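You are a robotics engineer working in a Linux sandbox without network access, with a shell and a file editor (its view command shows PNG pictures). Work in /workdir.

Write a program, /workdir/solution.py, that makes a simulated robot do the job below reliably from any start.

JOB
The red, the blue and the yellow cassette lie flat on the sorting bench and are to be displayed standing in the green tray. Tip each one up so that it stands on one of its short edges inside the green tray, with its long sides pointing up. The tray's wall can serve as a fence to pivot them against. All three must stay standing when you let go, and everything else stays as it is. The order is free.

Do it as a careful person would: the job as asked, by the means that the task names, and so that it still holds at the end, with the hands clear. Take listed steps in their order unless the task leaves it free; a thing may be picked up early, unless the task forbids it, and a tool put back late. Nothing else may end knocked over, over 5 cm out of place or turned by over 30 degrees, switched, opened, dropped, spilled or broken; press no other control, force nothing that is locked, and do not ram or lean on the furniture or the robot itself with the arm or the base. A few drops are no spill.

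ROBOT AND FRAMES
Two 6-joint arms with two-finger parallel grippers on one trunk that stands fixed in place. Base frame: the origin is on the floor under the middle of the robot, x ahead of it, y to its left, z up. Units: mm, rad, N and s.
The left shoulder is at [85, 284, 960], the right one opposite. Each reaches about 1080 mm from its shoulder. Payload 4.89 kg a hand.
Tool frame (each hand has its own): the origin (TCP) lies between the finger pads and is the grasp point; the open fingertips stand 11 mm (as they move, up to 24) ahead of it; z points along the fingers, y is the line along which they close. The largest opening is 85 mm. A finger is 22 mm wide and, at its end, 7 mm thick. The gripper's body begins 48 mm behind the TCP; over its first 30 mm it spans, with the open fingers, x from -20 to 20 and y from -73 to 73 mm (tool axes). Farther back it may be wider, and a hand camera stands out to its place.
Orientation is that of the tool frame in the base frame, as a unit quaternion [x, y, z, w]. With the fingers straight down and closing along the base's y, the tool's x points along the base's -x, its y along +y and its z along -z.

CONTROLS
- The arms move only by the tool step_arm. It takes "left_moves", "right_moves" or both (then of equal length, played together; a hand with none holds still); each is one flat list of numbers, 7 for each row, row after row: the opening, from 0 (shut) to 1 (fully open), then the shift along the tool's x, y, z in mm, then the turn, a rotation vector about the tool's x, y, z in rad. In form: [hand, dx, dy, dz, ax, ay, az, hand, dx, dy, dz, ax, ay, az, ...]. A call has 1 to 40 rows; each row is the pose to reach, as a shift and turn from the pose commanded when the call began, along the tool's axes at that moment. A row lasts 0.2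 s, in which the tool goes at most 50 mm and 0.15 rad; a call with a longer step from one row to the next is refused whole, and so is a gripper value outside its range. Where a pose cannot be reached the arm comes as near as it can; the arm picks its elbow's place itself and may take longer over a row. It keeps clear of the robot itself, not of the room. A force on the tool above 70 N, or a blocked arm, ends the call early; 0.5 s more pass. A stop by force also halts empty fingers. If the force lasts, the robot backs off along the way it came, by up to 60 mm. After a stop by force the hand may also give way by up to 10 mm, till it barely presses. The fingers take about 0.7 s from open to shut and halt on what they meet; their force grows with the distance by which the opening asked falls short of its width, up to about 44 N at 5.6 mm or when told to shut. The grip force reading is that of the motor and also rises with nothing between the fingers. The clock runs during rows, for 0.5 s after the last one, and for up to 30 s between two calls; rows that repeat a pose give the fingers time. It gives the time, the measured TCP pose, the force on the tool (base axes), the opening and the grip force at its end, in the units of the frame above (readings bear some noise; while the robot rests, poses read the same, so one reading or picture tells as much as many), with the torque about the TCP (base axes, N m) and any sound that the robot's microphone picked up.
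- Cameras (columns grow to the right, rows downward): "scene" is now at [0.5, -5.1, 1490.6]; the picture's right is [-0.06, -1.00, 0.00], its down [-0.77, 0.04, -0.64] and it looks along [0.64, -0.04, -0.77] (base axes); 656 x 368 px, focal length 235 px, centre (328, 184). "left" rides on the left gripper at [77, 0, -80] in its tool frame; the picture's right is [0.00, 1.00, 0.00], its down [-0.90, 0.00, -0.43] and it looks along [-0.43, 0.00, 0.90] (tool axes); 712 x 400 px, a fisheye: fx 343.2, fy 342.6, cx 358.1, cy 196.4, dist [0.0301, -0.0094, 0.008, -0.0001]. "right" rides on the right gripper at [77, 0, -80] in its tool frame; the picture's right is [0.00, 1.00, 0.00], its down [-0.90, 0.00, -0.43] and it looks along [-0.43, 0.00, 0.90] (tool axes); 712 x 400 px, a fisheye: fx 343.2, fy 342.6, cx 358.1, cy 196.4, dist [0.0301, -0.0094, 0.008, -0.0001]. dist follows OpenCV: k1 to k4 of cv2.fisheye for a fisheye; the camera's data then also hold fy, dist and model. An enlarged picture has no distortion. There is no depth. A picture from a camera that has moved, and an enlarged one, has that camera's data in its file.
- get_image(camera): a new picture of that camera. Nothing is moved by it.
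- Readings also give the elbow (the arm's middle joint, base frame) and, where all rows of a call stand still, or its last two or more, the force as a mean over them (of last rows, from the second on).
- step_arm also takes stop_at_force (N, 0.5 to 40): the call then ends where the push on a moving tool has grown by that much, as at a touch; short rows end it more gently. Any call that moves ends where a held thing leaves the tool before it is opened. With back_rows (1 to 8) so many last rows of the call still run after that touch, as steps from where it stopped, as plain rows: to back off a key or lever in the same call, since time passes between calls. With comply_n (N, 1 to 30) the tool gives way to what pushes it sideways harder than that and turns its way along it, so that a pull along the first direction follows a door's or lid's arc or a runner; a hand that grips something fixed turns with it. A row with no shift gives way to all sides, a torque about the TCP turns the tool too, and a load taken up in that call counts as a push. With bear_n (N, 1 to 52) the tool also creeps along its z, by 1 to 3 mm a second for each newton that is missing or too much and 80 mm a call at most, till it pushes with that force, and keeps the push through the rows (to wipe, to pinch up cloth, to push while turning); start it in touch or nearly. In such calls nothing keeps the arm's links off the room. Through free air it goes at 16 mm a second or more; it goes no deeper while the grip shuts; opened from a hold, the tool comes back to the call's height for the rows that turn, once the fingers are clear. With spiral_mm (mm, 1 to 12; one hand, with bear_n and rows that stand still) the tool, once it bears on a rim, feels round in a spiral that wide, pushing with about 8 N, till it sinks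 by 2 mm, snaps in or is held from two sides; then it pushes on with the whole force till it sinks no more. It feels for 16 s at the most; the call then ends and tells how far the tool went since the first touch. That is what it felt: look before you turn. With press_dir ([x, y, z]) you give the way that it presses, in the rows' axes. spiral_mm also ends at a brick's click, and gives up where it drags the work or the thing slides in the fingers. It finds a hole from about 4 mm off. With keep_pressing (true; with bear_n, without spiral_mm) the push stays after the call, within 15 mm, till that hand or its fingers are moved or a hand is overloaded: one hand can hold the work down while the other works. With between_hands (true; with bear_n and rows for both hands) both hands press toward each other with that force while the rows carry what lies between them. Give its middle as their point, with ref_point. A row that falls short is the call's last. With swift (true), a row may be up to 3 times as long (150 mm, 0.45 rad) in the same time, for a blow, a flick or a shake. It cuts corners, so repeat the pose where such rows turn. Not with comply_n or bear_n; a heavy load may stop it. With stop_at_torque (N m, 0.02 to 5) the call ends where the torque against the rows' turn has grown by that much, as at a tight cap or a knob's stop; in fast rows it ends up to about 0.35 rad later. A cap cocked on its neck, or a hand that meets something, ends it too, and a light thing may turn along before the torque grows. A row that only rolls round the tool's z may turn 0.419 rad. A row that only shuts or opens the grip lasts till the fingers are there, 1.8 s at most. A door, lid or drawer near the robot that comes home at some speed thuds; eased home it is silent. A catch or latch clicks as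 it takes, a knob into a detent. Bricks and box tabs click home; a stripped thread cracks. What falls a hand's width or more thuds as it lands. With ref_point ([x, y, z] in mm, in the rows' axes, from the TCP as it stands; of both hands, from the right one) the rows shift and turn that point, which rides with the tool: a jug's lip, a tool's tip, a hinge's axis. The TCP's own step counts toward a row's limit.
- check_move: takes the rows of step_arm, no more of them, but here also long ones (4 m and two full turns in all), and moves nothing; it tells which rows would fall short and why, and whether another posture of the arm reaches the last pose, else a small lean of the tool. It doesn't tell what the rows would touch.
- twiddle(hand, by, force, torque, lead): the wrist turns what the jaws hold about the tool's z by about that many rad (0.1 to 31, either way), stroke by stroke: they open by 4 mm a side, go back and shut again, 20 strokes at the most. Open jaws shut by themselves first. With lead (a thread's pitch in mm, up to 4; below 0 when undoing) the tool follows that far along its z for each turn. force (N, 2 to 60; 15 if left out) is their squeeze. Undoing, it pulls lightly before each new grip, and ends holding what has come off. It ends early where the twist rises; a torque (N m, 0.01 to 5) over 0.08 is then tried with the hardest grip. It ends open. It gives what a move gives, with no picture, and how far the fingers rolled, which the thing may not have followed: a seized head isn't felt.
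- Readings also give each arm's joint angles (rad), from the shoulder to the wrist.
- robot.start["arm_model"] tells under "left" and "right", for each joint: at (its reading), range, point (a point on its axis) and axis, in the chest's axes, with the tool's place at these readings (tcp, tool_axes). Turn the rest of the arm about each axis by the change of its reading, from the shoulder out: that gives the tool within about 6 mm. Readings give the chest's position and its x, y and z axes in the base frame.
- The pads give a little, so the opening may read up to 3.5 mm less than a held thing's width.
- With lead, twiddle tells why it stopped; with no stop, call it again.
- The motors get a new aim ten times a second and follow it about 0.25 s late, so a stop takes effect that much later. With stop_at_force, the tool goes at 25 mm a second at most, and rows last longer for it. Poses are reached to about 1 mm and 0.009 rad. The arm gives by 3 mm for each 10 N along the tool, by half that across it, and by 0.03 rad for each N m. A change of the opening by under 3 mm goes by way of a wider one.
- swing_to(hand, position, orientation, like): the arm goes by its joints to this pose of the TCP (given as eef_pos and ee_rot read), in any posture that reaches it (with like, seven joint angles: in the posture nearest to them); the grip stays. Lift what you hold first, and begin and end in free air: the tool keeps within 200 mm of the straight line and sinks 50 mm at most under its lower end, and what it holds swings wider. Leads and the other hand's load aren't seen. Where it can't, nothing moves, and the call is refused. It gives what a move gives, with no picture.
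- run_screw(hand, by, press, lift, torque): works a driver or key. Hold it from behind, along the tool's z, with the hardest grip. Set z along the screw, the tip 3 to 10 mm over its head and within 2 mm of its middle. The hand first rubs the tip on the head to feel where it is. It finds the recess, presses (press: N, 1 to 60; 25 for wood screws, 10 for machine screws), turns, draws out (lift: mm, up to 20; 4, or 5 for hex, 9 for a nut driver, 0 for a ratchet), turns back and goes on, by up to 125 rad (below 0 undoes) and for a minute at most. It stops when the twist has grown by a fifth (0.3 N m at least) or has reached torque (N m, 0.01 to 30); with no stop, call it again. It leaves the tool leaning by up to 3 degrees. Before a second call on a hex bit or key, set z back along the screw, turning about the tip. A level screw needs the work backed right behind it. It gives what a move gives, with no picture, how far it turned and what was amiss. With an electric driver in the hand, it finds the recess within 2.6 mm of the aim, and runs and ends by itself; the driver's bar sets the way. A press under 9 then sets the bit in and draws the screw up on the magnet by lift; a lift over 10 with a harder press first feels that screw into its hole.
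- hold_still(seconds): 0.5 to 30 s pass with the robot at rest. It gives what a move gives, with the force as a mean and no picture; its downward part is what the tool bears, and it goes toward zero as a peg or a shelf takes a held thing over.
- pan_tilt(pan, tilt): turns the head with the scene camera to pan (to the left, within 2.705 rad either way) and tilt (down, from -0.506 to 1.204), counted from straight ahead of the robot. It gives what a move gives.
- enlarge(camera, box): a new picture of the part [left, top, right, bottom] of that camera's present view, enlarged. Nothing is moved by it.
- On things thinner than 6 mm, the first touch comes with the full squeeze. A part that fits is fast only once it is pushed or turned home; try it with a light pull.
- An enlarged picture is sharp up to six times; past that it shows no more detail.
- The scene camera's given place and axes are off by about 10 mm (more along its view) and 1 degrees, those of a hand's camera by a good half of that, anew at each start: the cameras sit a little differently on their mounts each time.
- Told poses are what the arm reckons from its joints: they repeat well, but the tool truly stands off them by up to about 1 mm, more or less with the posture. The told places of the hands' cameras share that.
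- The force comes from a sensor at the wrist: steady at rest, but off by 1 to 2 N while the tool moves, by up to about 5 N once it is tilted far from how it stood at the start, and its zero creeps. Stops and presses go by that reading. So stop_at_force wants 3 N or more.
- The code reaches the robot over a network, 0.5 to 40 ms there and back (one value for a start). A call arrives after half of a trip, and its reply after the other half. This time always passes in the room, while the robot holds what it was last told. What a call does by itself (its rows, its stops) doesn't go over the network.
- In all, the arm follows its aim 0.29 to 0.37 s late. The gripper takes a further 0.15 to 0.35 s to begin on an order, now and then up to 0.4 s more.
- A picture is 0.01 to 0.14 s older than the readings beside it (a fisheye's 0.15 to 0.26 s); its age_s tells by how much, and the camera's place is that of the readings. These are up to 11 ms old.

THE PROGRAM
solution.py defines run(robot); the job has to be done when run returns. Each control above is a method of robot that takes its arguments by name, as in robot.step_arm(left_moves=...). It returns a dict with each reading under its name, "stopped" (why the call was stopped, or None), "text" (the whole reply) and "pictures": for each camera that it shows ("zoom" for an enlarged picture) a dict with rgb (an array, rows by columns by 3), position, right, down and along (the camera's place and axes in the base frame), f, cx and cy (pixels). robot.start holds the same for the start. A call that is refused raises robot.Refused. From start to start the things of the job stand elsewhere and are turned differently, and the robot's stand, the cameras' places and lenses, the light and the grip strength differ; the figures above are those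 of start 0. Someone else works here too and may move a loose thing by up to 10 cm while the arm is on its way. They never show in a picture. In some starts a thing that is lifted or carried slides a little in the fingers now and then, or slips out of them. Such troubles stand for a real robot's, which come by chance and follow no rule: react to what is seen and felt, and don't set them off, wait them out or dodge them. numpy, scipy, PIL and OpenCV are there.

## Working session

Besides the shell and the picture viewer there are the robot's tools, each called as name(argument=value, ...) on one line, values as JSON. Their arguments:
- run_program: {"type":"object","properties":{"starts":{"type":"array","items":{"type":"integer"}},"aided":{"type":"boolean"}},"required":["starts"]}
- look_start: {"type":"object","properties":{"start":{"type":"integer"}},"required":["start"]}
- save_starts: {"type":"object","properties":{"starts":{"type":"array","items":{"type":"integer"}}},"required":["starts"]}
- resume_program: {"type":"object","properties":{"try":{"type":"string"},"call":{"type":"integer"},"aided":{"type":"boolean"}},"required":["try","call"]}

Start 0 reads:
time: 0.0
left_eef_pos: [622.6, 385.4, 1061.2]
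left_ee_rot: [0.0, 1.0, 0.0, 0.0]
left_contact_force: [0.0, 0.0, 0.0]
left_torque: [0.0, 0.0, 0.0]
left_opening: 85.0
left_gripper_force: 0.0
left_joint angles: [-0.18, 0.148, 0.0, 1.62, 1.768, 1.571, -0.18]
left_elbow: [123.1, 423.9, 1380.0]
right_eef_pos: [571.4, -238.9, 1056.2]
right_ee_rot: [0.0, 1.0, 0.001, 0.0]
right_contact_force: [0.0, 0.0, 0.0]
right_torque: [0.0, 0.0, 0.0]
right_opening: 85.0
right_gripper_force: 0.0
right_joint angles: [0.091, 0.101, 0.0, 1.688, 1.789, 1.571, 0.091]
right_elbow: [102.2, -408.9, 1383.2]
chest position: [0.1, 0.1, 960.1]
chest axes: [[1.0, -0.0002, 0.0], [0.0002, 1.0, 0.0], [0.0, 0.0, 1.0]]
head pan, tilt: [-0.058, 0.873]
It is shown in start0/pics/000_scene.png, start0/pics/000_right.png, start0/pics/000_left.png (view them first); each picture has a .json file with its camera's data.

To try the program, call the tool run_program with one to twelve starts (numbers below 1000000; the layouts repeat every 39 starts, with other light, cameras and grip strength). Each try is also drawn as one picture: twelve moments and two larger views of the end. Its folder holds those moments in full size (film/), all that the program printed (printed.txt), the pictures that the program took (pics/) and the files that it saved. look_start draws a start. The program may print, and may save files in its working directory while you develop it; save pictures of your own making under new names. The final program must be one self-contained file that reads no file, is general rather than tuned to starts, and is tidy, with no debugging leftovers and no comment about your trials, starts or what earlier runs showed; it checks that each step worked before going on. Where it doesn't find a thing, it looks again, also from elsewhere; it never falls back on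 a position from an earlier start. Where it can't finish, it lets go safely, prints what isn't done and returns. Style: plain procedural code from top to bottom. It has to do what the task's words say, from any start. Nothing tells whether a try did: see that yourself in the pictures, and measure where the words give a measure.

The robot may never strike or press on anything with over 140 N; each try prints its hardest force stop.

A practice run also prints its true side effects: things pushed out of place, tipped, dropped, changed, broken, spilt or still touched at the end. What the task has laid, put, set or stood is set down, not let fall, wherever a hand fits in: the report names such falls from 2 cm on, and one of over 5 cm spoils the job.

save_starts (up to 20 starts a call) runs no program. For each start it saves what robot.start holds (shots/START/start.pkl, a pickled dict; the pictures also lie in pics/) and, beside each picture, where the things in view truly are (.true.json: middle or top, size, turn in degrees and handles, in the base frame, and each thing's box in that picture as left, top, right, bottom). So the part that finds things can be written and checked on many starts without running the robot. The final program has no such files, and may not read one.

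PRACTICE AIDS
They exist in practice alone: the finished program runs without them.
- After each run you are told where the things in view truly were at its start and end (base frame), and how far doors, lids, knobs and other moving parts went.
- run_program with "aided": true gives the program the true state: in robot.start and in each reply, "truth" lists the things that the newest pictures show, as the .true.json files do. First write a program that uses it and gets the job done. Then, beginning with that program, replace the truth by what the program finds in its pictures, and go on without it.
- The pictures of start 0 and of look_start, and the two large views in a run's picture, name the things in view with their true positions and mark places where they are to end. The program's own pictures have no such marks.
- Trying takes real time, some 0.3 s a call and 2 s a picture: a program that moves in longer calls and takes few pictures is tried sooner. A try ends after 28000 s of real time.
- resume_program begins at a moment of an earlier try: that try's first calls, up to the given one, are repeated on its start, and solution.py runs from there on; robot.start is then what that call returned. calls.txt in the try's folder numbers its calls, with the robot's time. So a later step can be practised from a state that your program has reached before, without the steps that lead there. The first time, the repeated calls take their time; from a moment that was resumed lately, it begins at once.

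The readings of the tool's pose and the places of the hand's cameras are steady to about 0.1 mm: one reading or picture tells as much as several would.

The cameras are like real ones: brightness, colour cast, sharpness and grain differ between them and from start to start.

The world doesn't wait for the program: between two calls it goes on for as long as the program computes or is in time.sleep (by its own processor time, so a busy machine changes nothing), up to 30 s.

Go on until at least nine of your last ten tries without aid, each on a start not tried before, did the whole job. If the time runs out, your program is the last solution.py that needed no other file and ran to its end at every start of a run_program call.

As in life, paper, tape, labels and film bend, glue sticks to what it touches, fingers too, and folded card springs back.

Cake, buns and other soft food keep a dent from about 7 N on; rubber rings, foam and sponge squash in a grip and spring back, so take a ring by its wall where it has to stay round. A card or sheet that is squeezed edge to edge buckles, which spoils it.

```bash
cd /workdir && ls -laR . | head -50 && cat start0/pics/*.json; nproc; python3 -c "import cv2,scipy,numpy;print(cv2.__version__,scipy.__version__,numpy.__version__)"
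```

```text
.:
total 16
drwxr-xr-x  4 agent agent 4096 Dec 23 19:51 .
drwxr-xr-x 22 root  root  4096 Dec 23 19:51 ..
drwxr-xr-x  2 agent agent 4096 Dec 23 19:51 pics
drwxr-xr-x  3 agent agent 4096 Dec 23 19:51 start0

./pics:
total 8
drwxr-xr-x 2 agent agent 4096 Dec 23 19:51 .
drwxr-xr-x 4 agent agent 4096 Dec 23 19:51 ..

./start0:
total 12
drwxr-xr-x 3 agent agent 4096 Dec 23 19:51 .
drwxr-xr-x 4 agent agent 4096 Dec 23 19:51 ..
drwxr-xr-x 2 agent agent 4096 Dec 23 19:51 pics

./start0/pics:
total 1208
drwxr-xr-x 2 agent agent   4096 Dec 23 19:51 .
drwxr-xr-x 3 agent agent   4096 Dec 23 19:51 ..
-rw-r--r-- 1 agent agent    268 Jan  1  1970 000_left.json
-rw-r--r-- 1 agent agent 442418 Jan  1  1970 000_left.png
-rw-r--r-- 1 agent agent    270 Jan  1  1970 000_right.json
-rw-r--r-- 1 agent agent 336870 Jan  1  1970 000_right.png
-rw-r--r-- 1 agent agent    194 Jan  1  1970 000_scene.json
-rw-r--r-- 1 agent agent 428749 Jan  1  1970 000_scene.png
{"position": [546.7, 385.7, 1140.4], "right": [-0.0011, 1.0, -0.0016], "down": [0.902, 0.0017, 0.4318], "along": [0.4318, -0.001, -0.902], "f": 343.2, "cx": 358.1, "cy": 196.4, "fy": 342.6, "dist": [0.0301, -0.0094, 0.008, -0.0001], "model": "fisheye", "age_s": 0.215}{"position": [493.9, -238.0, 1135.8], "right": [-0.0011, 1.0, -0.0002], "down": [0.9018, 0.001, 0.4321], "along": [0.4321, 0.0003, -0.9018], "f": 343.2, "cx": 358.1, "cy": 196.4, "fy": 342.6, "dist": [0.0301, -0.0094, 0.008, -0.0001], "model": "fisheye", "age_s": 0.213}{"position": [0.5, -5.1, 1490.6], "right": [-0.0584, -0.9983, 0.0], "down": [-0.7651, 0.0447, -0.6424], "along": [0.6413, -0.0375, -0.7664], "f": 234.8, "cx": 328.0, "cy": 184.0, "age_s": 0.029}2
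4.12.0 1.16.1 2.3.5
```

View /workdir/start0/pics/000_scene.png

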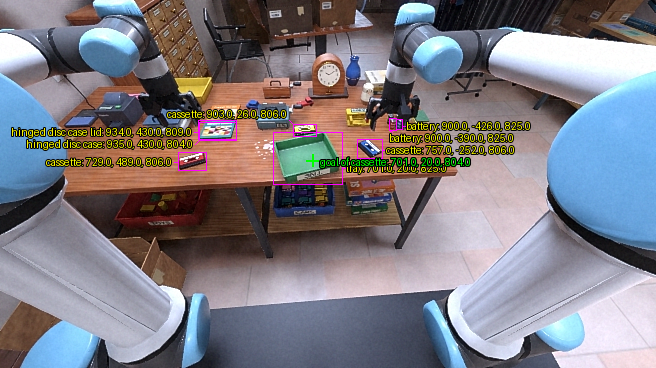

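View /workdir/start0/pics/000_right.png

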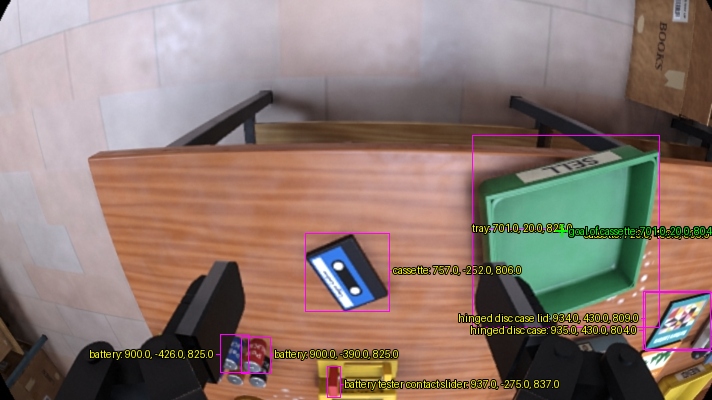

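View /workdir/start0/pics/000_left.png

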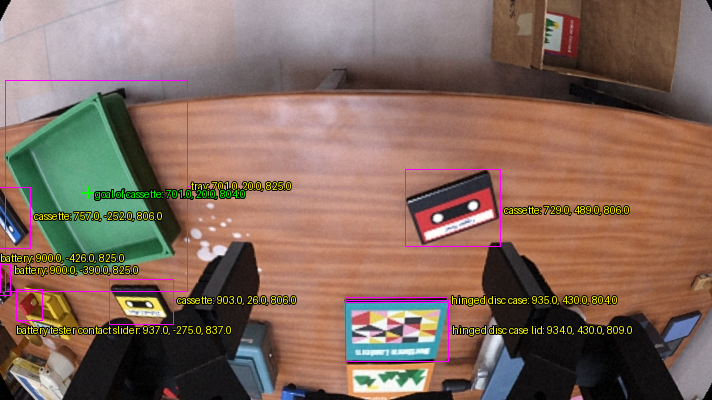

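save_starts(starts=[0,1,2,3,4,5,6,7,8,9,10,11,12,13,14,15,16,17,18,19])

```text
shots/0: start.pkl, pics/000_scene.true.json, pics/000_right.true.json, pics/000_left.true.json
shots/1: start.pkl, pics/000_scene.true.json, pics/000_right.true.json, pics/000_left.true.json
shots/2: start.pkl, pics/000_scene.true.json, pics/000_right.true.json, pics/000_left.true.json
shots/3: start.pkl, pics/000_scene.true.json, pics/000_right.true.json, pics/000_left.true.json
shots/4: start.pkl, pics/000_scene.true.json, pics/000_right.true.json, pics/000_left.true.json
shots/5: start.pkl, pics/000_scene.true.json, pics/000_right.true.json, pics/000_left.true.json
shots/6: start.pkl, pics/000_scene.true.json, pics/000_right.true.json, pics/000_left.true.json
shots/7: start.pkl, pics/000_scene.true.json, pics/000_right.true.json, pics/000_left.true.json
shots/8: start.pkl, pics/000_scene.true.json, pics/000_right.true.json, pics/000_left.true.json
shots/9: start.pkl, pics/000_scene.true.json, pics/000_right.true.json, pics/000_left.true.json
shots/10: start.pkl, pics/000_scene.true.json, pics/000_right.true.json, pics/000_left.true.json
shots/11: start.pkl, pics/000_scene.true.json, pics/000_right.true.json, pics/000_left.true.json
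shots/12: start.pkl, pics/000_scene.true.json, pics/000_right.true.json, pics/000_left.true.json
shots/13: start.pkl, pics/000_scene.true.json, pics/000_right.true.json, pics/000_left.true.json
shots/14: start.pkl, pics/000_scene.true.json, pics/000_right.true.json, pics/000_left.true.json
shots/15: start.pkl, pics/000_scene.true.json, pics/000_right.true.json, pics/000_left.true.json
shots/16: start.pkl, pics/000_scene.true.json, pics/000_right.true.json, pics/000_left.true.json
shots/17: start.pkl, pics/000_scene.true.json, pics/000_right.true.json, pics/000_left.true.json
shots/18: start.pkl, pics/000_scene.true.json, pics/000_right.true.json, pics/000_left.true.json
shots/19: start.pkl, pics/000_scene.true.json, pics/000_right.true.json, pics/000_left.true.json
```

```bash
cd /workdir && ls shots/0 shots/0/pics && cat shots/0/pics/000_scene.true.json && python3 -c "
import pickle,pprint
d=pickle.load(open('shots/0/start.pkl','rb'))
for k,v in d.items():
    if k=='pictures':
        for c,p in v.items(): print(c,{a:(b if a!='rgb' else b.shape) for a,b in p.items()})
    else: print(k,repr(v))
"
```

```text
shots/0:
pics
start.pkl

shots/0/pics:
000_left.json
000_left.png
000_left.true.json
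000_right.json
000_right.png
000_right.true.json
000_scene.json
000_scene.png
000_scene.true.json
{"time_s": 0.0, "things": [{"name": "cassette", "centre": [729.0, 489.0, 806.0], "size": [100.0, 64.0, 12.0], "yaw": -68.0, "tilt": 0, "foot_top_z": [800.0, 812.0], "box": [178, 152, 206, 170]}, {"name": "sell tray", "top": [701.0, 20.0, 804.0], "size": [212.0, 192.0], "yaw": -75.0}, {"name": "cassette", "centre": [757.0, -252.0, 806.0], "size": [100.0, 64.0, 12.0], "yaw": -153.0, "tilt": 0, "foot_top_z": [800.0, 812.0], "box": [357, 139, 382, 158]}, {"name": "cassette", "centre": [903.0, 26.0, 806.0], "size": [100.0, 64.0, 12.0], "yaw": -83.0, "tilt": 0, "foot_top_z": [800.0, 812.0], "box": [293, 124, 316, 136]}, {"name": "tray", "centre": [701.0, 20.0, 825.0], "size": [220.0, 200.0, 50.0], "yaw": -75.0, "tilt": 0, "foot_top_z": [800.0, 850.0], "box": [273, 132, 342, 184]}, {"name": "hinged disc case lid", "centre": [934.0, 430.0, 809.0], "handles": [[871.0, 430.0, 809.0]], "moves": "turns", "axis": [0.0, 1.0, 0.0], "pivot": [999.0, 430.0, 809.0], "now": -0.0, "shut_open": [0.0, 120.0], "box": [198, 120, 236, 139]}, {"name": "hinged disc case", "centre": [935.0, 430.0, 804.0], "size": [142.0, 127.0, 8.0], "yaw": -90.0, "tilt": 0, "foot_top_z": [800.0, 808.0], "box": [199, 122, 236, 140]}, {"name": "battery tester contact slider", "centre": [937.0, -275.0, 837.0], "handles": [[937.0, -275.0, 848.0]], "moves": "slides", "axis": [0.0, 1.0, 0.0], "now": 0.0, "shut_open": [0.0, 13.0]}, {"name": "battery", "centre": [900.0, -390.0, 825.0], "size": [26.0, 26.0, 50.0], "yaw": -33.0, "tilt": 0, "foot_top_z": [800.0, 850.0], "box": [389, 118, 396, 130]}, {"name": "battery", "centre": [900.0, -426.0, 825.0], "size": [26.0, 26.0, 50.0], "yaw": -56.0, "tilt": 0, "foot_top_z": [800.0, 850.0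], "box": [396, 119, 402, 129]}]}stopped None
text 'time: 0.0\nleft_eef_pos: [622.6, 385.4, 1061.2]\nleft_ee_rot: [0.0, 1.0, 0.0, 0.0]\nleft_contact_force: [0.0, 0.0, 0.0]\nleft_torque: [0.0, 0.0, 0.0]\nleft_opening: 85.0\nleft_gripper_force: 0.0\nleft_joint angles: [-0.18, 0.148, 0.0, 1.62, 1.768, 1.571, -0.18]\nleft_elbow: [123.1, 423.9, 1380.0]\nright_eef_pos: [571.4, -238.9, 1056.2]\nright_ee_rot: [0.0, 1.0, 0.001, 0.0]\nright_contact_force: [0.0, 0.0, 0.0]\nright_torque: [0.0, 0.0, 0.0]\nright_opening: 85.0\nright_gripper_force: 0.0\nright_joint angles: [0.091, 0.101, 0.0, 1.688, 1.789, 1.571, 0.091]\nright_elbow: [102.2, -408.9, 1383.2]\nchest position: [0.1, 0.1, 960.1]\nchest axes: [[1.0, -0.0002, 0.0], [0.0002, 1.0, 0.0], [0.0, 0.0, 1.0]]\nhead pan, tilt: [-0.058, 0.873]'
time 0.0
left_eef_pos [622.6, 385.4, 1061.2]
left_ee_rot [0.0, 1.0, 0.0, 0.0]
left_contact_force [0.0, 0.0, 0.0]
left_torque [0.0, 0.0, 0.0]
left_opening 85.0
left_gripper_force 0.0
left_joint angles [-0.18, 0.148, 0.0, 1.62, 1.768, 1.571, -0.18]
left_elbow [123.1, 423.9, 1380.0]
right_eef_pos [571.4, -238.9, 1056.2]
right_ee_rot [0.0, 1.0, 0.001, 0.0]
right_contact_force [0.0, 0.0, 0.0]
right_torque [0.0, 0.0, 0.0]
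right_opening 85.0
right_gripper_force 0.0
right_joint angles [0.091, 0.101, 0.0, 1.688, 1.789, 1.571, 0.091]
right_elbow [102.2, -408.9, 1383.2]
chest position [0.1, 0.1, 960.1]
chest axes [[1.0, -0.0002, 0.0], [0.0002, 1.0, 0.0], [0.0, 0.0, 1.0]]
head pan, tilt [-0.058, 0.873]
scene {'position': array([ 5.0000e-01, -5.1000e+00,  1.4906e+03]), 'right': array([-0.0584, -0.9983,  0.    ]), 'down': array([-0.7651,  0.0447, -0.6424]), 'along': array([ 0.6413, -0.0375, -0.7664]), 'f': 234.8, 'cx': 328.0, 'cy': 184.0, 'age_s': 0.029, 'rgb': (368, 656, 3)}
right {'position': array([ 493.9, -238. , 1135.8]), 'right': array([-1.1e-03,  1.0e+00, -2.0e-04]), 'down': array([0.9018, 0.001 , 0.4321]), 'along': array([ 4.321e-01,  3.000e-04, -9.018e-01]), 'f': 343.2, 'cx': 358.1, 'cy': 196.4, 'fy': 342.6, 'dist': array([ 0.0301, -0.0094,  0.008 , -0.0001]), 'model': 'fisheye', 'age_s': 0.213, 'rgb': (400, 712, 3)}
left {'position': array([ 546.7,  385.7, 1140.4]), 'right': array([-0.0011,  1.    , -0.0016]), 'down': array([0.902 , 0.0017, 0.4318]), 'along': array([ 0.4318, -0.001 , -0.902 ]), 'f': 343.2, 'cx': 358.1, 'cy': 196.4, 'fy': 342.6, 'dist': array([ 0.0301, -0.0094,  0.008 , -0.0001]), 'model': 'fisheye', 'age_s': 0.215, 'rgb': (400, 712, 3)}
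arm_model {'left': {'at': [-0.17925, 0.1487, 0.0, 1.61984, 1.76837, 1.57027, -0.17925], 'range': [[-2.96706, 2.96706], [-1.65806, 1.95477], [0.0, 0.0], [0.03491, 2.86234], [-1.15192, 4.76475], [-2.96706, 2.96706], [-3.05433, 3.05433]], 'point': [[60.0, 420.0, 0.0], [84.6, 284.2, 0.0], [84.6, 284.2, 0.0], [123.2, 424.3, 420.3], [501.4, 492.8, 343.3], [524.0, 367.9, 343.3], [622.4, 385.6, 243.3]], 'axis': [[0.0, 0.0, -1.0], [-0.1782, 0.984, 0.0], [0.0, 0.0, 0.0], [-0.1782, 0.984, 0.0], [0.1782, -0.984, 0.0], [0.984, 0.1782, -0.0001], [0.0, 0.0006, 1.0]], 'slides': [False, False, False, False, False, False, False], 'tcp': [622.4, 385.5, 101.3], 'tool_axes': [[-1.0, 0.0001, 0.0], [0.0001, 1.0, -0.0006], [0.0, -0.0006, -1.0]]}, 'right': {'at': [0.09058, 0.10105, 0.0, 1.68738, 1.78896, 1.56992, 0.09093], 'range': [[-2.96706, 2.96706], [-1.65806, 1.95477], [0.0, 0.0], [0.03491, 2.86234], [-1.15192, 4.76475], [-2.96706, 2.96706], [-3.05433, 3.05433]], 'point': [[60.0, -420.0, 0.0], [47.5, -282.6, 0.0], [47.5, -282.6, 0.0], [102.1, -409.2, 422.8], [483.3, -374.6, 338.2], [471.8, -248.1, 338.2], [571.4, -238.9, 238.2]], 'axis': [[0.0, 0.0, 1.0], [-0.0904, 0.9959, 0.0], [0.0, 0.0, 0.0], [-0.0904, 0.9959, 0.0], [0.0904, -0.9959, 0.0], [-0.9959, -0.0904, -0.0005], [0.0004, 0.0009, -1.0]], 'slides': [False, False, False, False, False, False, False], 'tcp': [571.5, -238.8, 96.2], 'tool_axes': [[-1.0, 0.0003, -0.0004], [0.0003, 1.0, 0.0009], [0.0004, 0.0009, -1.0]]}}
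```

save_starts(starts=[20,21,22,23,24,25,26,27,28,29,30,31,32,33,34,35,36,37,38])

```text
shots/20: start.pkl, pics/000_scene.true.json, pics/000_right.true.json, pics/000_left.true.json
shots/21: start.pkl, pics/000_scene.true.json, pics/000_right.true.json, pics/000_left.true.json
shots/22: start.pkl, pics/000_scene.true.json, pics/000_right.true.json, pics/000_left.true.json
shots/23: start.pkl, pics/000_scene.true.json, pics/000_right.true.json, pics/000_left.true.json
shots/24: start.pkl, pics/000_scene.true.json, pics/000_right.true.json, pics/000_left.true.json
shots/25: start.pkl, pics/000_scene.true.json, pics/000_right.true.json, pics/000_left.true.json
shots/26: start.pkl, pics/000_scene.true.json, pics/000_right.true.json, pics/000_left.true.json
shots/27: start.pkl, pics/000_scene.true.json, pics/000_right.true.json, pics/000_left.true.json
shots/28: start.pkl, pics/000_scene.true.json, pics/000_right.true.json, pics/000_left.true.json
shots/29: start.pkl, pics/000_scene.true.json, pics/000_right.true.json, pics/000_left.true.json
shots/30: start.pkl, pics/000_scene.true.json, pics/000_right.true.json, pics/000_left.true.json
shots/31: start.pkl, pics/000_scene.true.json, pics/000_right.true.json, pics/000_left.true.json
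shots/32: start.pkl, pics/000_scene.true.json, pics/000_right.true.json, pics/000_left.true.json
shots/33: start.pkl, pics/000_scene.true.json, pics/000_right.true.json, pics/000_left.true.json
shots/34: start.pkl, pics/000_scene.true.json, pics/000_right.true.json, pics/000_left.true.json
shots/35: start.pkl, pics/000_scene.true.json, pics/000_right.true.json, pics/000_left.true.json
shots/36: start.pkl, pics/000_scene.true.json, pics/000_right.true.json, pics/000_left.true.json
shots/37: start.pkl, pics/000_scene.true.json, pics/000_right.true.json, pics/000_left.true.json
shots/38: start.pkl, pics/000_scene.true.json, pics/000_right.true.json, pics/000_left.true.json
```

```bash
cd /workdir && cat > tbl.py <<'E'
import json,pickle,glob,os
for s in sorted(int(x) for x in os.listdir('shots')):
    T={}
    for c in ('scene','left','right'):
        for t in json.load(open(f'shots/{s}/pics/000_{c}.true.json'))['things']:
            T[(t['name'],tuple(t.get('centre',t.get('top'))))]=t
    d=pickle.load(open(f'shots/{s}/start.pkl','rb'))
    print(s,d['left_eef_pos'],d['right_eef_pos'],d['chest position'],d['head pan, tilt'])
    for (n,c),t in T.items():
        if n in('cassette','tray'): print('    ',n,c,t['size'],t['yaw'])
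    print('       others:',[(n,c) for (n,c) in T if n not in ('cassette','tray','sell tray')])
E
python3 tbl.py
```

```text
0 [622.6, 385.4, 1061.2] [571.4, -238.9, 1056.2] [0.1, 0.1, 960.1] [-0.058, 0.873]
     cassette (729.0, 489.0, 806.0) [100.0, 64.0, 12.0] -68.0
     cassette (757.0, -252.0, 806.0) [100.0, 64.0, 12.0] -153.0
     cassette (903.0, 26.0, 806.0) [100.0, 64.0, 12.0] -83.0
     tray (701.0, 20.0, 825.0) [220.0, 200.0, 50.0] -75.0
       others: [('hinged disc case lid', (934.0, 430.0, 809.0)), ('hinged disc case', (935.0, 430.0, 804.0)), ('battery tester contact slider', (937.0, -275.0, 837.0)), ('battery', (900.0, -390.0, 825.0)), ('battery', (900.0, -426.0, 825.0))]
1 [517.6, 216.4, 1078.2] [593.2, -278.8, 1061.6] [-0.0, -0.1, 960.0] [-0.096, 0.791]
     cassette (654.0, 268.0, 806.0) [100.0, 64.0, 12.0] 166.0
     cassette (786.0, -365.0, 806.0) [100.0, 64.0, 12.0] 170.0
     cassette (974.0, -11.0, 806.0) [100.0, 64.0, 12.0] 15.0
     tray (750.0, -41.0, 825.0) [220.0, 200.0, 50.0] -131.0
       others: [('battery', (900.0, -390.0, 825.0)), ('battery tester contact slider', (937.0, -275.0, 837.0)), ('battery', (900.0, -426.0, 825.0)), ('battery', (900.0, -462.0, 825.0)), ('battery', (940.0, -390.0, 825.0)), ('battery', (940.0, -426.0, 825.0)), ('battery tester', (960.0, -240.0, 825.0))]
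2 [529.2, 185.0, 1111.4] [585.0, -286.3, 1027.8] [0.1, -0.0, 960.1] [0.143, 0.901]
     cassette (768.0, 247.0, 806.0) [100.0, 64.0, 12.0] 143.0
     cassette (816.0, -424.0, 806.0) [100.0, 64.0, 12.0] 104.0
     cassette (955.0, -42.0, 806.0) [100.0, 64.0, 12.0] 7.0
     tray (740.0, -42.0, 825.0) [220.0, 200.0, 50.0] 95.0
       others: [('battery tester contact slider', (937.0, -325.0, 837.0)), ('battery', (900.0, -440.0, 825.0)), ('battery', (900.0, -476.0, 825.0)), ('battery tester', (960.0, -290.0, 825.0)), ('battery', (940.0, -440.0, 825.0)), ('battery', (900.0, -512.0, 825.0))]
3 [570.3, 215.1, 1078.0] [645.2, -234.2, 1101.9] [0.0, 0.2, 960.0] [0.082, 0.848]
     cassette (731.0, 230.0, 806.0) [100.0, 64.0, 12.0] 164.0
     cassette (841.0, -190.0, 806.0) [100.0, 64.0, 12.0] 100.0
     cassette (1086.0, -161.0, 806.0) [100.0, 64.0, 12.0] -164.0
     tray (733.0, 20.0, 825.0) [220.0, 200.0, 50.0] 93.0
       others: [('battery tester contact slider', (937.0, -275.0, 837.0)), ('battery', (900.0, -390.0, 825.0)), ('battery', (900.0, -426.0, 825.0)), ('battery tester', (960.0, -240.0, 825.0)), ('battery', (940.0, -390.0, 825.0)), ('battery', (900.0, -462.0, 825.0)), ('battery', (940.0, -426.0, 825.0))]
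4 [524.5, 197.6, 1089.0] [498.5, -256.2, 1031.3] [-0.2, 0.1, 959.9] [0.087, 0.634]
     cassette (757.0, 188.0, 806.0) [100.0, 64.0, 12.0] -132.0
     cassette (777.0, -397.0, 806.0) [100.0, 64.0, 12.0] 111.0
     cassette (1073.0, -217.0, 806.0) [100.0, 64.0, 12.0] -121.0
     tray (735.0, -28.0, 825.0) [220.0, 200.0, 50.0] 9.0
       others: []
5 [516.1, 218.1, 1041.7] [514.1, -222.9, 1114.5] [0.1, -0.1, 959.9] [0.009, 0.709]
     cassette (714.0, 373.0, 806.0) [100.0, 64.0, 12.0] 65.0
     cassette (728.0, -375.0, 806.0) [100.0, 64.0, 12.0] -112.0
     cassette (987.0, -35.0, 806.0) [100.0, 64.0, 12.0] 176.0
     tray (705.0, 6.0, 825.0) [220.0, 200.0, 50.0] 61.0
       others: []
6 [697.2, 354.9, 1054.6] [578.4, -283.5, 1119.4] [0.1, -0.2, 960.0] [-0.15, 0.569]
     cassette (724.0, 457.0, 806.0) [100.0, 64.0, 12.0] -152.0
     cassette (749.0, -438.0, 806.0) [100.0, 64.0, 12.0] 3.0
     cassette (994.0, -39.0, 806.0) [100.0, 64.0, 12.0] 84.0
     tray (694.0, -38.0, 825.0) [220.0, 200.0, 50.0] 2.0
       others: [('hinged disc case lid', (934.0, 380.0, 809.0)), ('hinged disc case', (935.0, 380.0, 804.0)), ('disc cleaner crank', (1003.0, 490.0, 855.0)), ('cassette rewinder lid', (977.0, 120.0, 879.0)), ('disc cleaner lid', (979.0, 600.0, 866.0)), ('cassette rewinder', (980.0, 120.0, 837.0)), ('disc cleaner', (992.0, 600.0, 830.0))]
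7 [518.2, 214.3, 1062.1] [530.1, -181.4, 1075.8] [-0.0, 0.0, 960.0] [0.361, 0.702]
     cassette (713.0, 492.0, 806.0) [100.0, 64.0, 12.0] 148.0
     cassette (761.0, -211.0, 806.0) [100.0, 64.0, 12.0] 180.0
     cassette (921.0, -23.0, 806.0) [100.0, 64.0, 12.0] -82.0
     tray (702.0, 26.0, 825.0) [220.0, 200.0, 50.0] -155.0
       others: []
8 [535.2, 166.8, 1091.4] [638.5, -289.9, 1119.3] [-0.0, -0.2, 959.9] [-0.244, 0.641]
     cassette (735.0, 254.0, 806.0) [100.0, 64.0, 12.0] -91.0
     cassette (815.0, -282.0, 806.0) [100.0, 64.0, 12.0] -12.0
     cassette (1072.0, -113.0, 806.0) [100.0, 64.0, 12.0] -154.0
     tray (681.0, 51.0, 825.0) [220.0, 200.0, 50.0] -94.0
       others: [('battery', (900.0, -390.0, 825.0)), ('battery tester contact slider', (937.0, -275.0, 837.0)), ('battery', (900.0, -426.0, 825.0)), ('battery', (900.0, -462.0, 825.0)), ('battery', (940.0, -390.0, 825.0)), ('battery', (940.0, -426.0, 825.0)), ('battery tester', (960.0, -240.0, 825.0))]
9 [562.0, 276.8, 1034.8] [634.4, -222.4, 1046.1] [-0.1, -0.2, 960.0] [0.202, 0.632]
     cassette (810.0, 399.0, 806.0) [100.0, 64.0, 12.0] 160.0
     cassette (815.0, -315.0, 806.0) [100.0, 64.0, 12.0] -132.0
     cassette (1032.0, -155.0, 806.0) [100.0, 64.0, 12.0] -116.0
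     tray (833.0, -30.0, 825.0) [220.0, 200.0, 50.0] -92.0
       others: [('battery tester contact slider', (987.0, -325.0, 837.0)), ('battery', (950.0, -440.0, 825.0))]
10 [611.1, 248.2, 1022.9] [599.4, -284.7, 1110.0] [0.0, -0.1, 960.0] [-0.028, 0.881]
     cassette (768.0, 471.0, 806.0) [100.0, 64.0, 12.0] 144.0
     cassette (686.0, -355.0, 806.0) [100.0, 64.0, 12.0] 102.0
     cassette (950.0, -141.0, 806.0) [100.0, 64.0, 12.0] 7.0
     tray (771.0, -151.0, 825.0) [220.0, 200.0, 50.0] -93.0
       others: [('hinged disc case lid', (934.0, 380.0, 809.0)), ('cassette rewinder lid', (977.0, 120.0, 879.0)), ('hinged disc case', (935.0, 380.0, 804.0)), ('cassette rewinder', (980.0, 120.0, 837.0)), ('battery tester contact slider', (937.0, -325.0, 837.0)), ('battery', (900.0, -440.0, 825.0))]
11 [548.1, 401.0, 1025.9] [549.5, -111.5, 1105.7] [0.1, -0.1, 960.0] [-0.012, 0.941]
     cassette (761.0, 560.0, 806.0) [100.0, 64.0, 12.0] 124.0
     cassette (811.0, -164.0, 806.0) [100.0, 64.0, 12.0] 170.0
     cassette (893.0, -45.0, 806.0) [100.0, 64.0, 12.0] 119.0
     tray (695.0, 249.0, 825.0) [220.0, 200.0, 50.0] 81.0
       others: [('hinged disc case lid', (934.0, 480.0, 809.0))]
12 [566.0, 248.4, 1060.6] [595.2, -265.7, 1119.1] [-0.1, 0.0, 960.0] [0.037, 0.689]
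     cassette (640.0, 355.0, 806.0) [100.0, 64.0, 12.0] -173.0
     cassette (660.0, -146.0, 806.0) [100.0, 64.0, 12.0] 102.0
     cassette (825.0, -150.0, 806.0) [100.0, 64.0, 12.0] 143.0
     tray (725.0, 124.0, 825.0) [220.0, 200.0, 50.0] 177.0
       others: [('battery', (900.0, -340.0, 825.0)), ('battery', (900.0, -376.0, 825.0)), ('battery tester contact slider', (937.0, -225.0, 837.0)), ('battery', (900.0, -412.0, 825.0))]
13 [604.7, 323.9, 1095.5] [635.1, -243.1, 1081.2] [0.0, -0.1, 960.0] [-0.115, 0.675]
     cassette (642.0, 366.0, 806.0) [100.0, 64.0, 12.0] 98.0
     cassette (677.0, -226.0, 806.0) [100.0, 64.0, 12.0] 32.0
     cassette (957.0, -48.0, 806.0) [100.0, 64.0, 12.0] -164.0
     tray (755.0, 143.0, 825.0) [220.0, 200.0, 50.0] 95.0
       others: [('battery', (900.0, -340.0, 825.0)), ('battery tester contact slider', (937.0, -225.0, 837.0)), ('battery', (900.0, -376.0, 825.0)), ('battery', (900.0, -412.0, 825.0)), ('battery', (940.0, -340.0, 825.0)), ('battery', (940.0, -376.0, 825.0)), ('battery tester', (960.0, -190.0, 825.0)), ('battery', (940.0, -412.0, 825.0)), ('cassette rewinder lid', (977.0, 220.0, 879.0))]
14 [675.8, 420.2, 1027.4] [531.0, -179.5, 1102.1] [-0.1, -0.1, 960.0] [0.291, 0.853]
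     cassette (785.0, 488.0, 806.0) [100.0, 64.0, 12.0] 42.0
     cassette (806.0, -170.0, 806.0) [100.0, 64.0, 12.0] -90.0
     cassette (947.0, -50.0, 806.0) [100.0, 64.0, 12.0] 59.0
     tray (723.0, 60.0, 825.0) [220.0, 200.0, 50.0] -15.0
       others: [('hinged disc case lid', (934.0, 430.0, 809.0)), ('hinged disc case', (935.0, 430.0, 804.0)), ('disc cleaner crank', (1003.0, 540.0, 855.0)), ('disc cleaner lid', (979.0, 650.0, 866.0)), ('cassette rewinder lid', (977.0, 170.0, 879.0)), ('disc cleaner', (992.0, 650.0, 830.0)), ('cassette rewinder', (980.0, 170.0, 837.0))]
15 [552.2, 286.5, 1079.0] [546.7, -122.5, 1120.8] [0.0, -0.1, 960.1] [-0.023, 0.806]
     cassette (778.0, 410.0, 806.0) [100.0, 64.0, 12.0] -159.0
     cassette (744.0, -89.0, 806.0) [100.0, 64.0, 12.0] 118.0
     cassette (956.0, 37.0, 806.0) [100.0, 64.0, 12.0] 11.0
     tray (758.0, 133.0, 825.0) [220.0, 200.0, 50.0] 172.0
       others: []
16 [581.6, 230.3, 1073.2] [560.8, -193.3, 1018.3] [-0.1, -0.0, 959.8] [-0.264, 0.805]
     cassette (700.0, 318.0, 806.0) [100.0, 64.0, 12.0] -95.0
     cassette (795.0, -287.0, 806.0) [100.0, 64.0, 12.0] 117.0
     cassette (924.0, -103.0, 806.0) [100.0, 64.0, 12.0] 105.0
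     tray (755.0, 79.0, 825.0) [220.0, 200.0, 50.0] -1.0
       others: [('battery tester contact slider', (937.0, -325.0, 837.0))]
17 [584.8, 273.8, 1094.1] [634.0, -256.8, 1017.5] [-0.0, 0.2, 960.0] [0.056, 0.935]
     cassette (780.0, 323.0, 806.0) [100.0, 64.0, 12.0] 55.0
     cassette (757.0, -274.0, 806.0) [100.0, 64.0, 12.0] -101.0
     cassette (1038.0, -153.0, 806.0) [100.0, 64.0, 12.0] 77.0
     tray (714.0, 84.0, 825.0) [220.0, 200.0, 50.0] -25.0
       others: [('battery tester contact slider', (937.0, -325.0, 837.0)), ('battery', (900.0, -440.0, 825.0)), ('battery tester', (960.0, -290.0, 825.0)), ('battery', (900.0, -476.0, 825.0)), ('battery', (940.0, -440.0, 825.0)), ('battery', (900.0, -512.0, 825.0)), ('battery', (940.0, -476.0, 825.0)), ('battery', (940.0, -512.0, 825.0))]
18 [532.2, 177.0, 1048.1] [675.3, -241.6, 1027.4] [-0.1, 0.0, 959.9] [-0.084, 0.524]
     cassette (840.0, 259.0, 806.0) [100.0, 64.0, 12.0] 99.0
     cassette (741.0, -229.0, 806.0) [100.0, 64.0, 12.0] 152.0
     cassette (978.0, -6.0, 806.0) [100.0, 64.0, 12.0] 7.0
     tray (757.0, 37.0, 825.0) [220.0, 200.0, 50.0] -1.0
       others: [('battery tester contact slider', (987.0, -275.0, 837.0)), ('battery', (950.0, -390.0, 825.0)), ('battery', (950.0, -426.0, 825.0)), ('battery tester', (1010.0, -240.0, 825.0)), ('battery', (990.0, -390.0, 825.0)), ('battery', (950.0, -462.0, 825.0)), ('battery', (990.0, -426.0, 825.0)), ('battery', (990.0, -462.0, 825.0))]
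19 [600.9, 296.8, 1056.4] [519.2, -208.9, 1051.9] [0.1, -0.0, 960.1] [-0.157, 0.604]
     cassette (816.0, 286.0, 806.0) [100.0, 64.0, 12.0] 105.0
     cassette (737.0, -342.0, 806.0) [100.0, 64.0, 12.0] 96.0
     cassette (1018.0, -5.0, 806.0) [100.0, 64.0, 12.0] -163.0
     tray (737.0, 58.0, 825.0) [220.0, 200.0, 50.0] 97.0
       others: []
20 [535.3, 163.1, 1079.7] [610.5, -308.9, 1094.8] [-0.1, 0.1, 960.1] [0.267, 0.562]
     cassette (683.0, 364.0, 806.0) [100.0, 64.0, 12.0] -140.0
     cassette (697.0, -260.0, 806.0) [100.0, 64.0, 12.0] -179.0
     cassette (1097.0, -201.0, 806.0) [100.0, 64.0, 12.0] -75.0
     tray (767.0, -34.0, 825.0) [220.0, 200.0, 50.0] 85.0
       others: [('battery tester contact slider', (937.0, -325.0, 837.0)), ('battery', (900.0, -440.0, 825.0)), ('battery', (900.0, -476.0, 825.0)), ('battery', (900.0, -512.0, 825.0)), ('battery', (940.0, -440.0, 825.0))]
21 [527.2, 285.9, 1045.2] [538.3, -157.4, 1094.2] [0.2, 0.2, 960.0] [0.192, 0.859]
     cassette (934.0, 289.0, 806.0) [100.0, 64.0, 12.0] 111.0
     cassette (561.0, -21.0, 806.0) [100.0, 64.0, 12.0] 9.0
     cassette (877.0, -163.0, 806.0) [100.0, 64.0, 12.0] -148.0
     tray (715.0, 204.0, 825.0) [220.0, 200.0, 50.0] -82.0
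       others: [('battery', (573.0, -205.0, 825.0)), ('battery', (547.0, -231.0, 825.0)), ('battery', (601.0, -233.0, 825.0)), ('battery', (522.0, -256.0, 825.0)), ('battery', (576.0, -259.0, 825.0)), ('battery tester contact slider', (680.0, -150.0, 837.0)), ('battery', (550.0, -284.0, 825.0)), ('battery tester', (721.0, -141.0, 825.0)), ('sponge', (502.0, -346.0, 816.0)), ('candlestick', (679.0, -382.0, 877.0)), ('china owl', (792.0, -311.0, 854.0))]
22 [536.2, 163.0, 1105.6] [679.0, -259.5, 1036.5] [-0.0, 0.1, 960.1] [-0.082, 0.677]
     cassette (803.0, 240.0, 806.0) [100.0, 64.0, 12.0] -4.0
     cassette (784.0, -247.0, 806.0) [100.0, 64.0, 12.0] 111.0
     cassette (1055.0, -107.0, 806.0) [100.0, 64.0, 12.0] -20.0
     tray (752.0, 11.0, 825.0) [220.0, 200.0, 50.0] -94.0
       others: [('battery tester contact slider', (937.0, -275.0, 837.0)), ('battery', (900.0, -390.0, 825.0)), ('battery', (900.0, -426.0, 825.0)), ('battery', (940.0, -390.0, 825.0)), ('battery tester', (960.0, -240.0, 825.0)), ('battery', (900.0, -462.0, 825.0)), ('battery', (940.0, -426.0, 825.0)), ('battery', (940.0, -462.0, 825.0)), ('sponge', (950.0, -540.0, 816.0))]
23 [603.3, 338.6, 1049.9] [539.8, -149.6, 1094.0] [0.2, -0.2, 960.1] [0.037, 0.559]
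     cassette (773.0, 397.0, 806.0) [100.0, 64.0, 12.0] 62.0
     cassette (669.0, -239.0, 806.0) [100.0, 64.0, 12.0] 139.0
     cassette (965.0, 11.0, 806.0) [100.0, 64.0, 12.0] -48.0
     tray (748.0, 11.0, 825.0) [220.0, 200.0, 50.0] 7.0
       others: [('hinged disc case lid', (934.0, 430.0, 809.0)), ('hinged disc case', (935.0, 430.0, 804.0)), ('cassette rewinder lid', (977.0, 170.0, 879.0))]
24 [562.7, 246.2, 1022.6] [532.1, -176.4, 1078.1] [0.2, 0.1, 960.0] [-0.22, 0.728]
     cassette (696.0, 355.0, 806.0) [100.0, 64.0, 12.0] -163.0
     cassette (822.0, -289.0, 806.0) [100.0, 64.0, 12.0] 173.0
     cassette (998.0, -20.0, 806.0) [100.0, 64.0, 12.0] 126.0
     tray (785.0, 13.0, 825.0) [220.0, 200.0, 50.0] 13.0
       others: []
25 [698.1, 260.0, 1026.2] [517.7, -214.5, 1047.1] [-0.1, -0.0, 960.0] [-0.012, 0.873]
     cassette (810.0, 410.0, 806.0) [100.0, 64.0, 12.0] -74.0
     cassette (866.0, -285.0, 806.0) [100.0, 64.0, 12.0] -179.0
     cassette (1041.0, -80.0, 806.0) [100.0, 64.0, 12.0] 174.0
     tray (783.0, 97.0, 825.0) [220.0, 200.0, 50.0] 63.0
       others: [('cassette rewinder lid', (1027.0, 170.0, 879.0)), ('cassette rewinder', (1030.0, 170.0, 837.0)), ('hinged disc case lid', (984.0, 430.0, 809.0)), ('hinged disc case', (985.0, 430.0, 804.0)), ('cassette rewinder crank', (1053.0, 65.0, 862.0))]
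26 [528.4, 186.7, 1101.3] [559.9, -346.4, 1035.0] [0.1, -0.0, 960.0] [0.035, 0.62]
     cassette (779.0, 419.0, 806.0) [100.0, 64.0, 12.0] -177.0
     cassette (841.0, -393.0, 806.0) [100.0, 64.0, 12.0] -116.0
     cassette (1019.0, -179.0, 806.0) [100.0, 64.0, 12.0] -7.0
     tray (753.0, -36.0, 825.0) [220.0, 200.0, 50.0] -19.0
       others: []
27 [543.3, 247.2, 1118.1] [630.9, -187.3, 1054.7] [0.1, 0.1, 960.1] [0.073, 0.648]
     cassette (709.0, 379.0, 806.0) [100.0, 64.0, 12.0] -34.0
     cassette (749.0, -196.0, 806.0) [100.0, 64.0, 12.0] 65.0
     cassette (949.0, -103.0, 806.0) [100.0, 64.0, 12.0] 176.0
     tray (733.0, 64.0, 825.0) [220.0, 200.0, 50.0] 22.0
       others: [('battery tester contact slider', (937.0, -275.0, 837.0)), ('battery', (900.0, -390.0, 825.0)), ('battery tester', (960.0, -240.0, 825.0)), ('battery', (900.0, -426.0, 825.0)), ('battery', (940.0, -390.0, 825.0)), ('battery', (900.0, -462.0, 825.0))]
28 [539.6, 150.6, 1087.0] [589.5, -326.2, 1047.2] [0.0, 0.0, 960.2] [0.073, 0.602]
     cassette (700.0, 293.0, 806.0) [100.0, 64.0, 12.0] -178.0
     cassette (770.0, -392.0, 806.0) [100.0, 64.0, 12.0] -61.0
     cassette (977.0, -110.0, 806.0) [100.0, 64.0, 12.0] 107.0
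     tray (804.0, 7.0, 825.0) [220.0, 200.0, 50.0] 98.0
       others: [('battery', (950.0, -390.0, 825.0)), ('battery', (950.0, -426.0, 825.0)), ('battery', (950.0, -462.0, 825.0))]
29 [535.9, 164.7, 1106.3] [599.9, -201.3, 1020.1] [0.1, 0.0, 959.9] [-0.19, 0.604]
     cassette (784.0, 380.0, 806.0) [100.0, 64.0, 12.0] -67.0
     cassette (738.0, -318.0, 806.0) [100.0, 64.0, 12.0] 103.0
     cassette (815.0, -176.0, 806.0) [100.0, 64.0, 12.0] 135.0
     tray (701.0, 94.0, 825.0) [220.0, 200.0, 50.0] -176.0
       others: [('battery tester contact slider', (937.0, -275.0, 837.0)), ('battery', (900.0, -390.0, 825.0)), ('battery tester', (960.0, -240.0, 825.0)), ('battery', (900.0, -426.0, 825.0)), ('battery', (940.0, -390.0, 825.0)), ('battery', (900.0, -462.0, 825.0))]
30 [608.8, 330.2, 1029.1] [623.7, -224.3, 1092.7] [0.0, -0.0, 960.0] [0.398, 0.764]
     cassette (676.0, 395.0, 806.0) [100.0, 64.0, 12.0] -81.0
     cassette (818.0, -136.0, 806.0) [100.0, 64.0, 12.0] 111.0
     cassette (1078.0, -165.0, 806.0) [100.0, 64.0, 12.0] 69.0
     tray (751.0, 112.0, 825.0) [220.0, 200.0, 50.0] -148.0
       others: [('hinged disc case lid', (934.0, 380.0, 809.0)), ('hinged disc case', (935.0, 380.0, 804.0)), ('battery tester contact slider', (937.0, -325.0, 837.0)), ('battery', (900.0, -440.0, 825.0)), ('battery tester', (960.0, -290.0, 825.0)), ('cassette rewinder lid', (977.0, 120.0, 879.0))]
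31 [704.8, 287.6, 1022.0] [586.5, -218.5, 1049.0] [-0.0, -0.1, 960.1] [0.162, 0.597]
     cassette (678.0, 368.0, 806.0) [100.0, 64.0, 12.0] 173.0
     cassette (651.0, -303.0, 806.0) [100.0, 64.0, 12.0] -147.0
     cassette (1087.0, -213.0, 806.0) [100.0, 64.0, 12.0] -18.0
     tray (720.0, 116.0, 825.0) [220.0, 200.0, 50.0] -55.0
       others: [('cassette rewinder lid', (977.0, 170.0, 879.0)), ('hinged disc case lid', (934.0, 430.0, 809.0)), ('hinged disc case', (935.0, 430.0, 804.0)), ('cassette rewinder', (980.0, 170.0, 837.0)), ('cassette rewinder crank', (1003.0, 65.0, 862.0)), ('battery tester contact slider', (937.0, -275.0, 837.0)), ('battery', (900.0, -390.0, 825.0)), ('disc cleaner crank', (1003.0, 540.0, 855.0)), ('battery', (900.0, -426.0, 825.0)), ('battery tester', (960.0, -240.0, 825.0)), ('hinged disc case lid', (1074.0, 430.0, 809.0))]
32 [668.5, 254.5, 1023.0] [560.2, -197.4, 1041.6] [-0.1, 0.1, 960.0] [0.049, 0.81]
     cassette (795.0, 366.0, 806.0) [100.0, 64.0, 12.0] 157.0
     cassette (791.0, -319.0, 806.0) [100.0, 64.0, 12.0] -52.0
     cassette (1007.0, 38.0, 806.0) [100.0, 64.0, 12.0] -98.0
     tray (791.0, 97.0, 825.0) [220.0, 200.0, 50.0] -93.0
       others: [('cassette rewinder lid', (977.0, 220.0, 879.0)), ('cassette rewinder', (980.0, 220.0, 837.0)), ('cassette rewinder crank', (1003.0, 115.0, 862.0)), ('hinged disc case lid', (934.0, 480.0, 809.0)), ('hinged disc case', (935.0, 480.0, 804.0)), ('battery', (900.0, -340.0, 825.0)), ('battery tester contact slider', (937.0, -225.0, 837.0)), ('battery', (900.0, -376.0, 825.0))]
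33 [641.1, 187.3, 1070.5] [548.1, -290.5, 1116.1] [0.1, 0.2, 959.9] [0.127, 0.84]
     cassette (792.0, 328.0, 806.0) [100.0, 64.0, 12.0] -98.0
     cassette (667.0, -261.0, 806.0) [100.0, 64.0, 12.0] 127.0
     cassette (999.0, -120.0, 806.0) [100.0, 64.0, 12.0] 117.0
     tray (728.0, -43.0, 825.0) [220.0, 200.0, 50.0] -24.0
       others: [('cassette rewinder lid', (977.0, 120.0, 879.0)), ('cassette rewinder', (980.0, 120.0, 837.0)), ('hinged disc case lid', (934.0, 380.0, 809.0)), ('hinged disc case', (935.0, 380.0, 804.0))]
34 [688.1, 323.4, 1029.6] [524.6, -198.1, 1120.4] [-0.1, -0.1, 960.0] [0.155, 0.89]
     cassette (887.0, 237.0, 806.0) [100.0, 64.0, 12.0] 43.0
     cassette (710.0, -344.0, 806.0) [100.0, 64.0, 12.0] 138.0
     cassette (1011.0, -3.0, 806.0) [100.0, 64.0, 12.0] 93.0
     tray (799.0, 4.0, 825.0) [220.0, 200.0, 50.0] 30.0
       others: [('hinged disc case lid', (984.0, 430.0, 809.0)), ('hinged disc case', (985.0, 430.0, 804.0)), ('cassette rewinder lid', (1027.0, 170.0, 879.0)), ('cassette rewinder', (1030.0, 170.0, 837.0))]
35 [579.1, 320.8, 1015.5] [645.2, -195.3, 1022.7] [-0.2, -0.0, 960.0] [0.143, 0.682]
     cassette (791.0, 479.0, 806.0) [100.0, 64.0, 12.0] 12.0
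     cassette (718.0, -367.0, 806.0) [100.0, 64.0, 12.0] -24.0
     cassette (987.0, -94.0, 806.0) [100.0, 64.0, 12.0] 30.0
     tray (789.0, 59.0, 825.0) [220.0, 200.0, 50.0] -87.0
       others: [('battery tester contact slider', (937.0, -275.0, 837.0)), ('battery', (900.0, -390.0, 825.0)), ('battery tester', (960.0, -240.0, 825.0)), ('battery', (900.0, -426.0, 825.0)), ('battery', (940.0, -390.0, 825.0)), ('battery', (900.0, -462.0, 825.0)), ('battery', (940.0, -426.0, 825.0)), ('hinged disc case lid', (934.0, 430.0, 809.0)), ('hinged disc case', (935.0, 430.0, 804.0)), ('battery', (940.0, -462.0, 825.0)), ('cassette rewinder lid', (977.0, 170.0, 879.0))]
36 [666.5, 272.5, 1028.4] [673.7, -300.0, 1045.5] [-0.0, 0.1, 959.8] [-0.157, 0.562]
     cassette (646.0, 315.0, 806.0) [100.0, 64.0, 12.0] 176.0
     cassette (820.0, -285.0, 806.0) [100.0, 64.0, 12.0] -71.0
     cassette (1047.0, -105.0, 806.0) [100.0, 64.0, 12.0] -96.0
     tray (783.0, 13.0, 825.0) [220.0, 200.0, 50.0] -179.0
       others: [('battery', (900.0, -390.0, 825.0)), ('battery tester contact slider', (937.0, -275.0, 837.0)), ('battery', (900.0, -426.0, 825.0)), ('battery', (900.0, -462.0, 825.0)), ('battery', (940.0, -390.0, 825.0)), ('cassette rewinder lid', (977.0, 170.0, 879.0)), ('battery', (940.0, -426.0, 825.0)), ('battery tester', (960.0, -240.0, 825.0)), ('hinged disc case lid', (934.0, 430.0, 809.0)), ('battery', (940.0, -462.0, 825.0)), ('cassette rewinder', (980.0, 170.0, 837.0))]
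37 [659.3, 242.9, 1049.7] [632.6, -336.1, 1106.2] [0.2, -0.0, 960.0] [-0.117, 0.785]
     cassette (704.0, 389.0, 806.0) [100.0, 64.0, 12.0] -99.0
     cassette (849.0, -271.0, 806.0) [100.0, 64.0, 12.0] 96.0
     cassette (1081.0, -199.0, 806.0) [100.0, 64.0, 12.0] 18.0
     tray (731.0, 92.0, 825.0) [220.0, 200.0, 50.0] 117.0
       others: [('cassette rewinder lid', (977.0, 170.0, 879.0)), ('battery', (900.0, -390.0, 825.0)), ('cassette rewinder', (980.0, 170.0, 837.0)), ('battery', (900.0, -426.0, 825.0)), ('battery', (900.0, -462.0, 825.0)), ('battery tester contact slider', (937.0, -275.0, 837.0)), ('hinged disc case lid', (934.0, 430.0, 809.0)), ('hinged disc case', (935.0, 430.0, 804.0)), ('battery', (940.0, -390.0, 825.0)), ('battery', (940.0, -426.0, 825.0)), ('cassette rewinder crank', (1003.0, 65.0, 862.0))]
38 [620.3, 349.3, 1086.1] [522.9, -201.0, 1057.2] [0.1, -0.0, 959.9] [-0.072, 0.805]
     cassette (708.0, 236.0, 806.0) [100.0, 64.0, 12.0] 65.0
     cassette (705.0, -155.0, 806.0) [100.0, 64.0, 12.0] 32.0
     cassette (930.0, 10.0, 806.0) [100.0, 64.0, 12.0] -156.0
     tray (698.0, 54.0, 825.0) [220.0, 200.0, 50.0] 179.0
       others: [('hinged disc case lid', (934.0, 430.0, 809.0)), ('hinged disc case', (935.0, 430.0, 804.0)), ('cassette rewinder lid', (977.0, 170.0, 879.0))]
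```

```bash
cd /workdir && mkdir -p v && cat > mont.py <<'E'
import pickle,cv2,numpy as np,sys
def sheet(ss,out):
    ims=[]
    for s in ss:
        d=pickle.load(open(f'shots/{s}/start.pkl','rb'))
        im=d['pictures']['scene']['rgb'][:,:,::-1].copy()
        cv2.putText(im,str(s),(5,25),0,0.8,(0,255,255),2)
        ims.append(im)
    while len(ims)%3: ims.append(ims[0]*0)
    cv2.imwrite(out,np.vstack([np.hstack(ims[i:i+3]) for i in range(0,len(ims),3)]))
sheet(range(0,12),'v/a.png');sheet(range(12,24),'v/b.png');sheet(range(24,39),'v/c.png')
E
python3 mont.py
```

```text
(no output)
```

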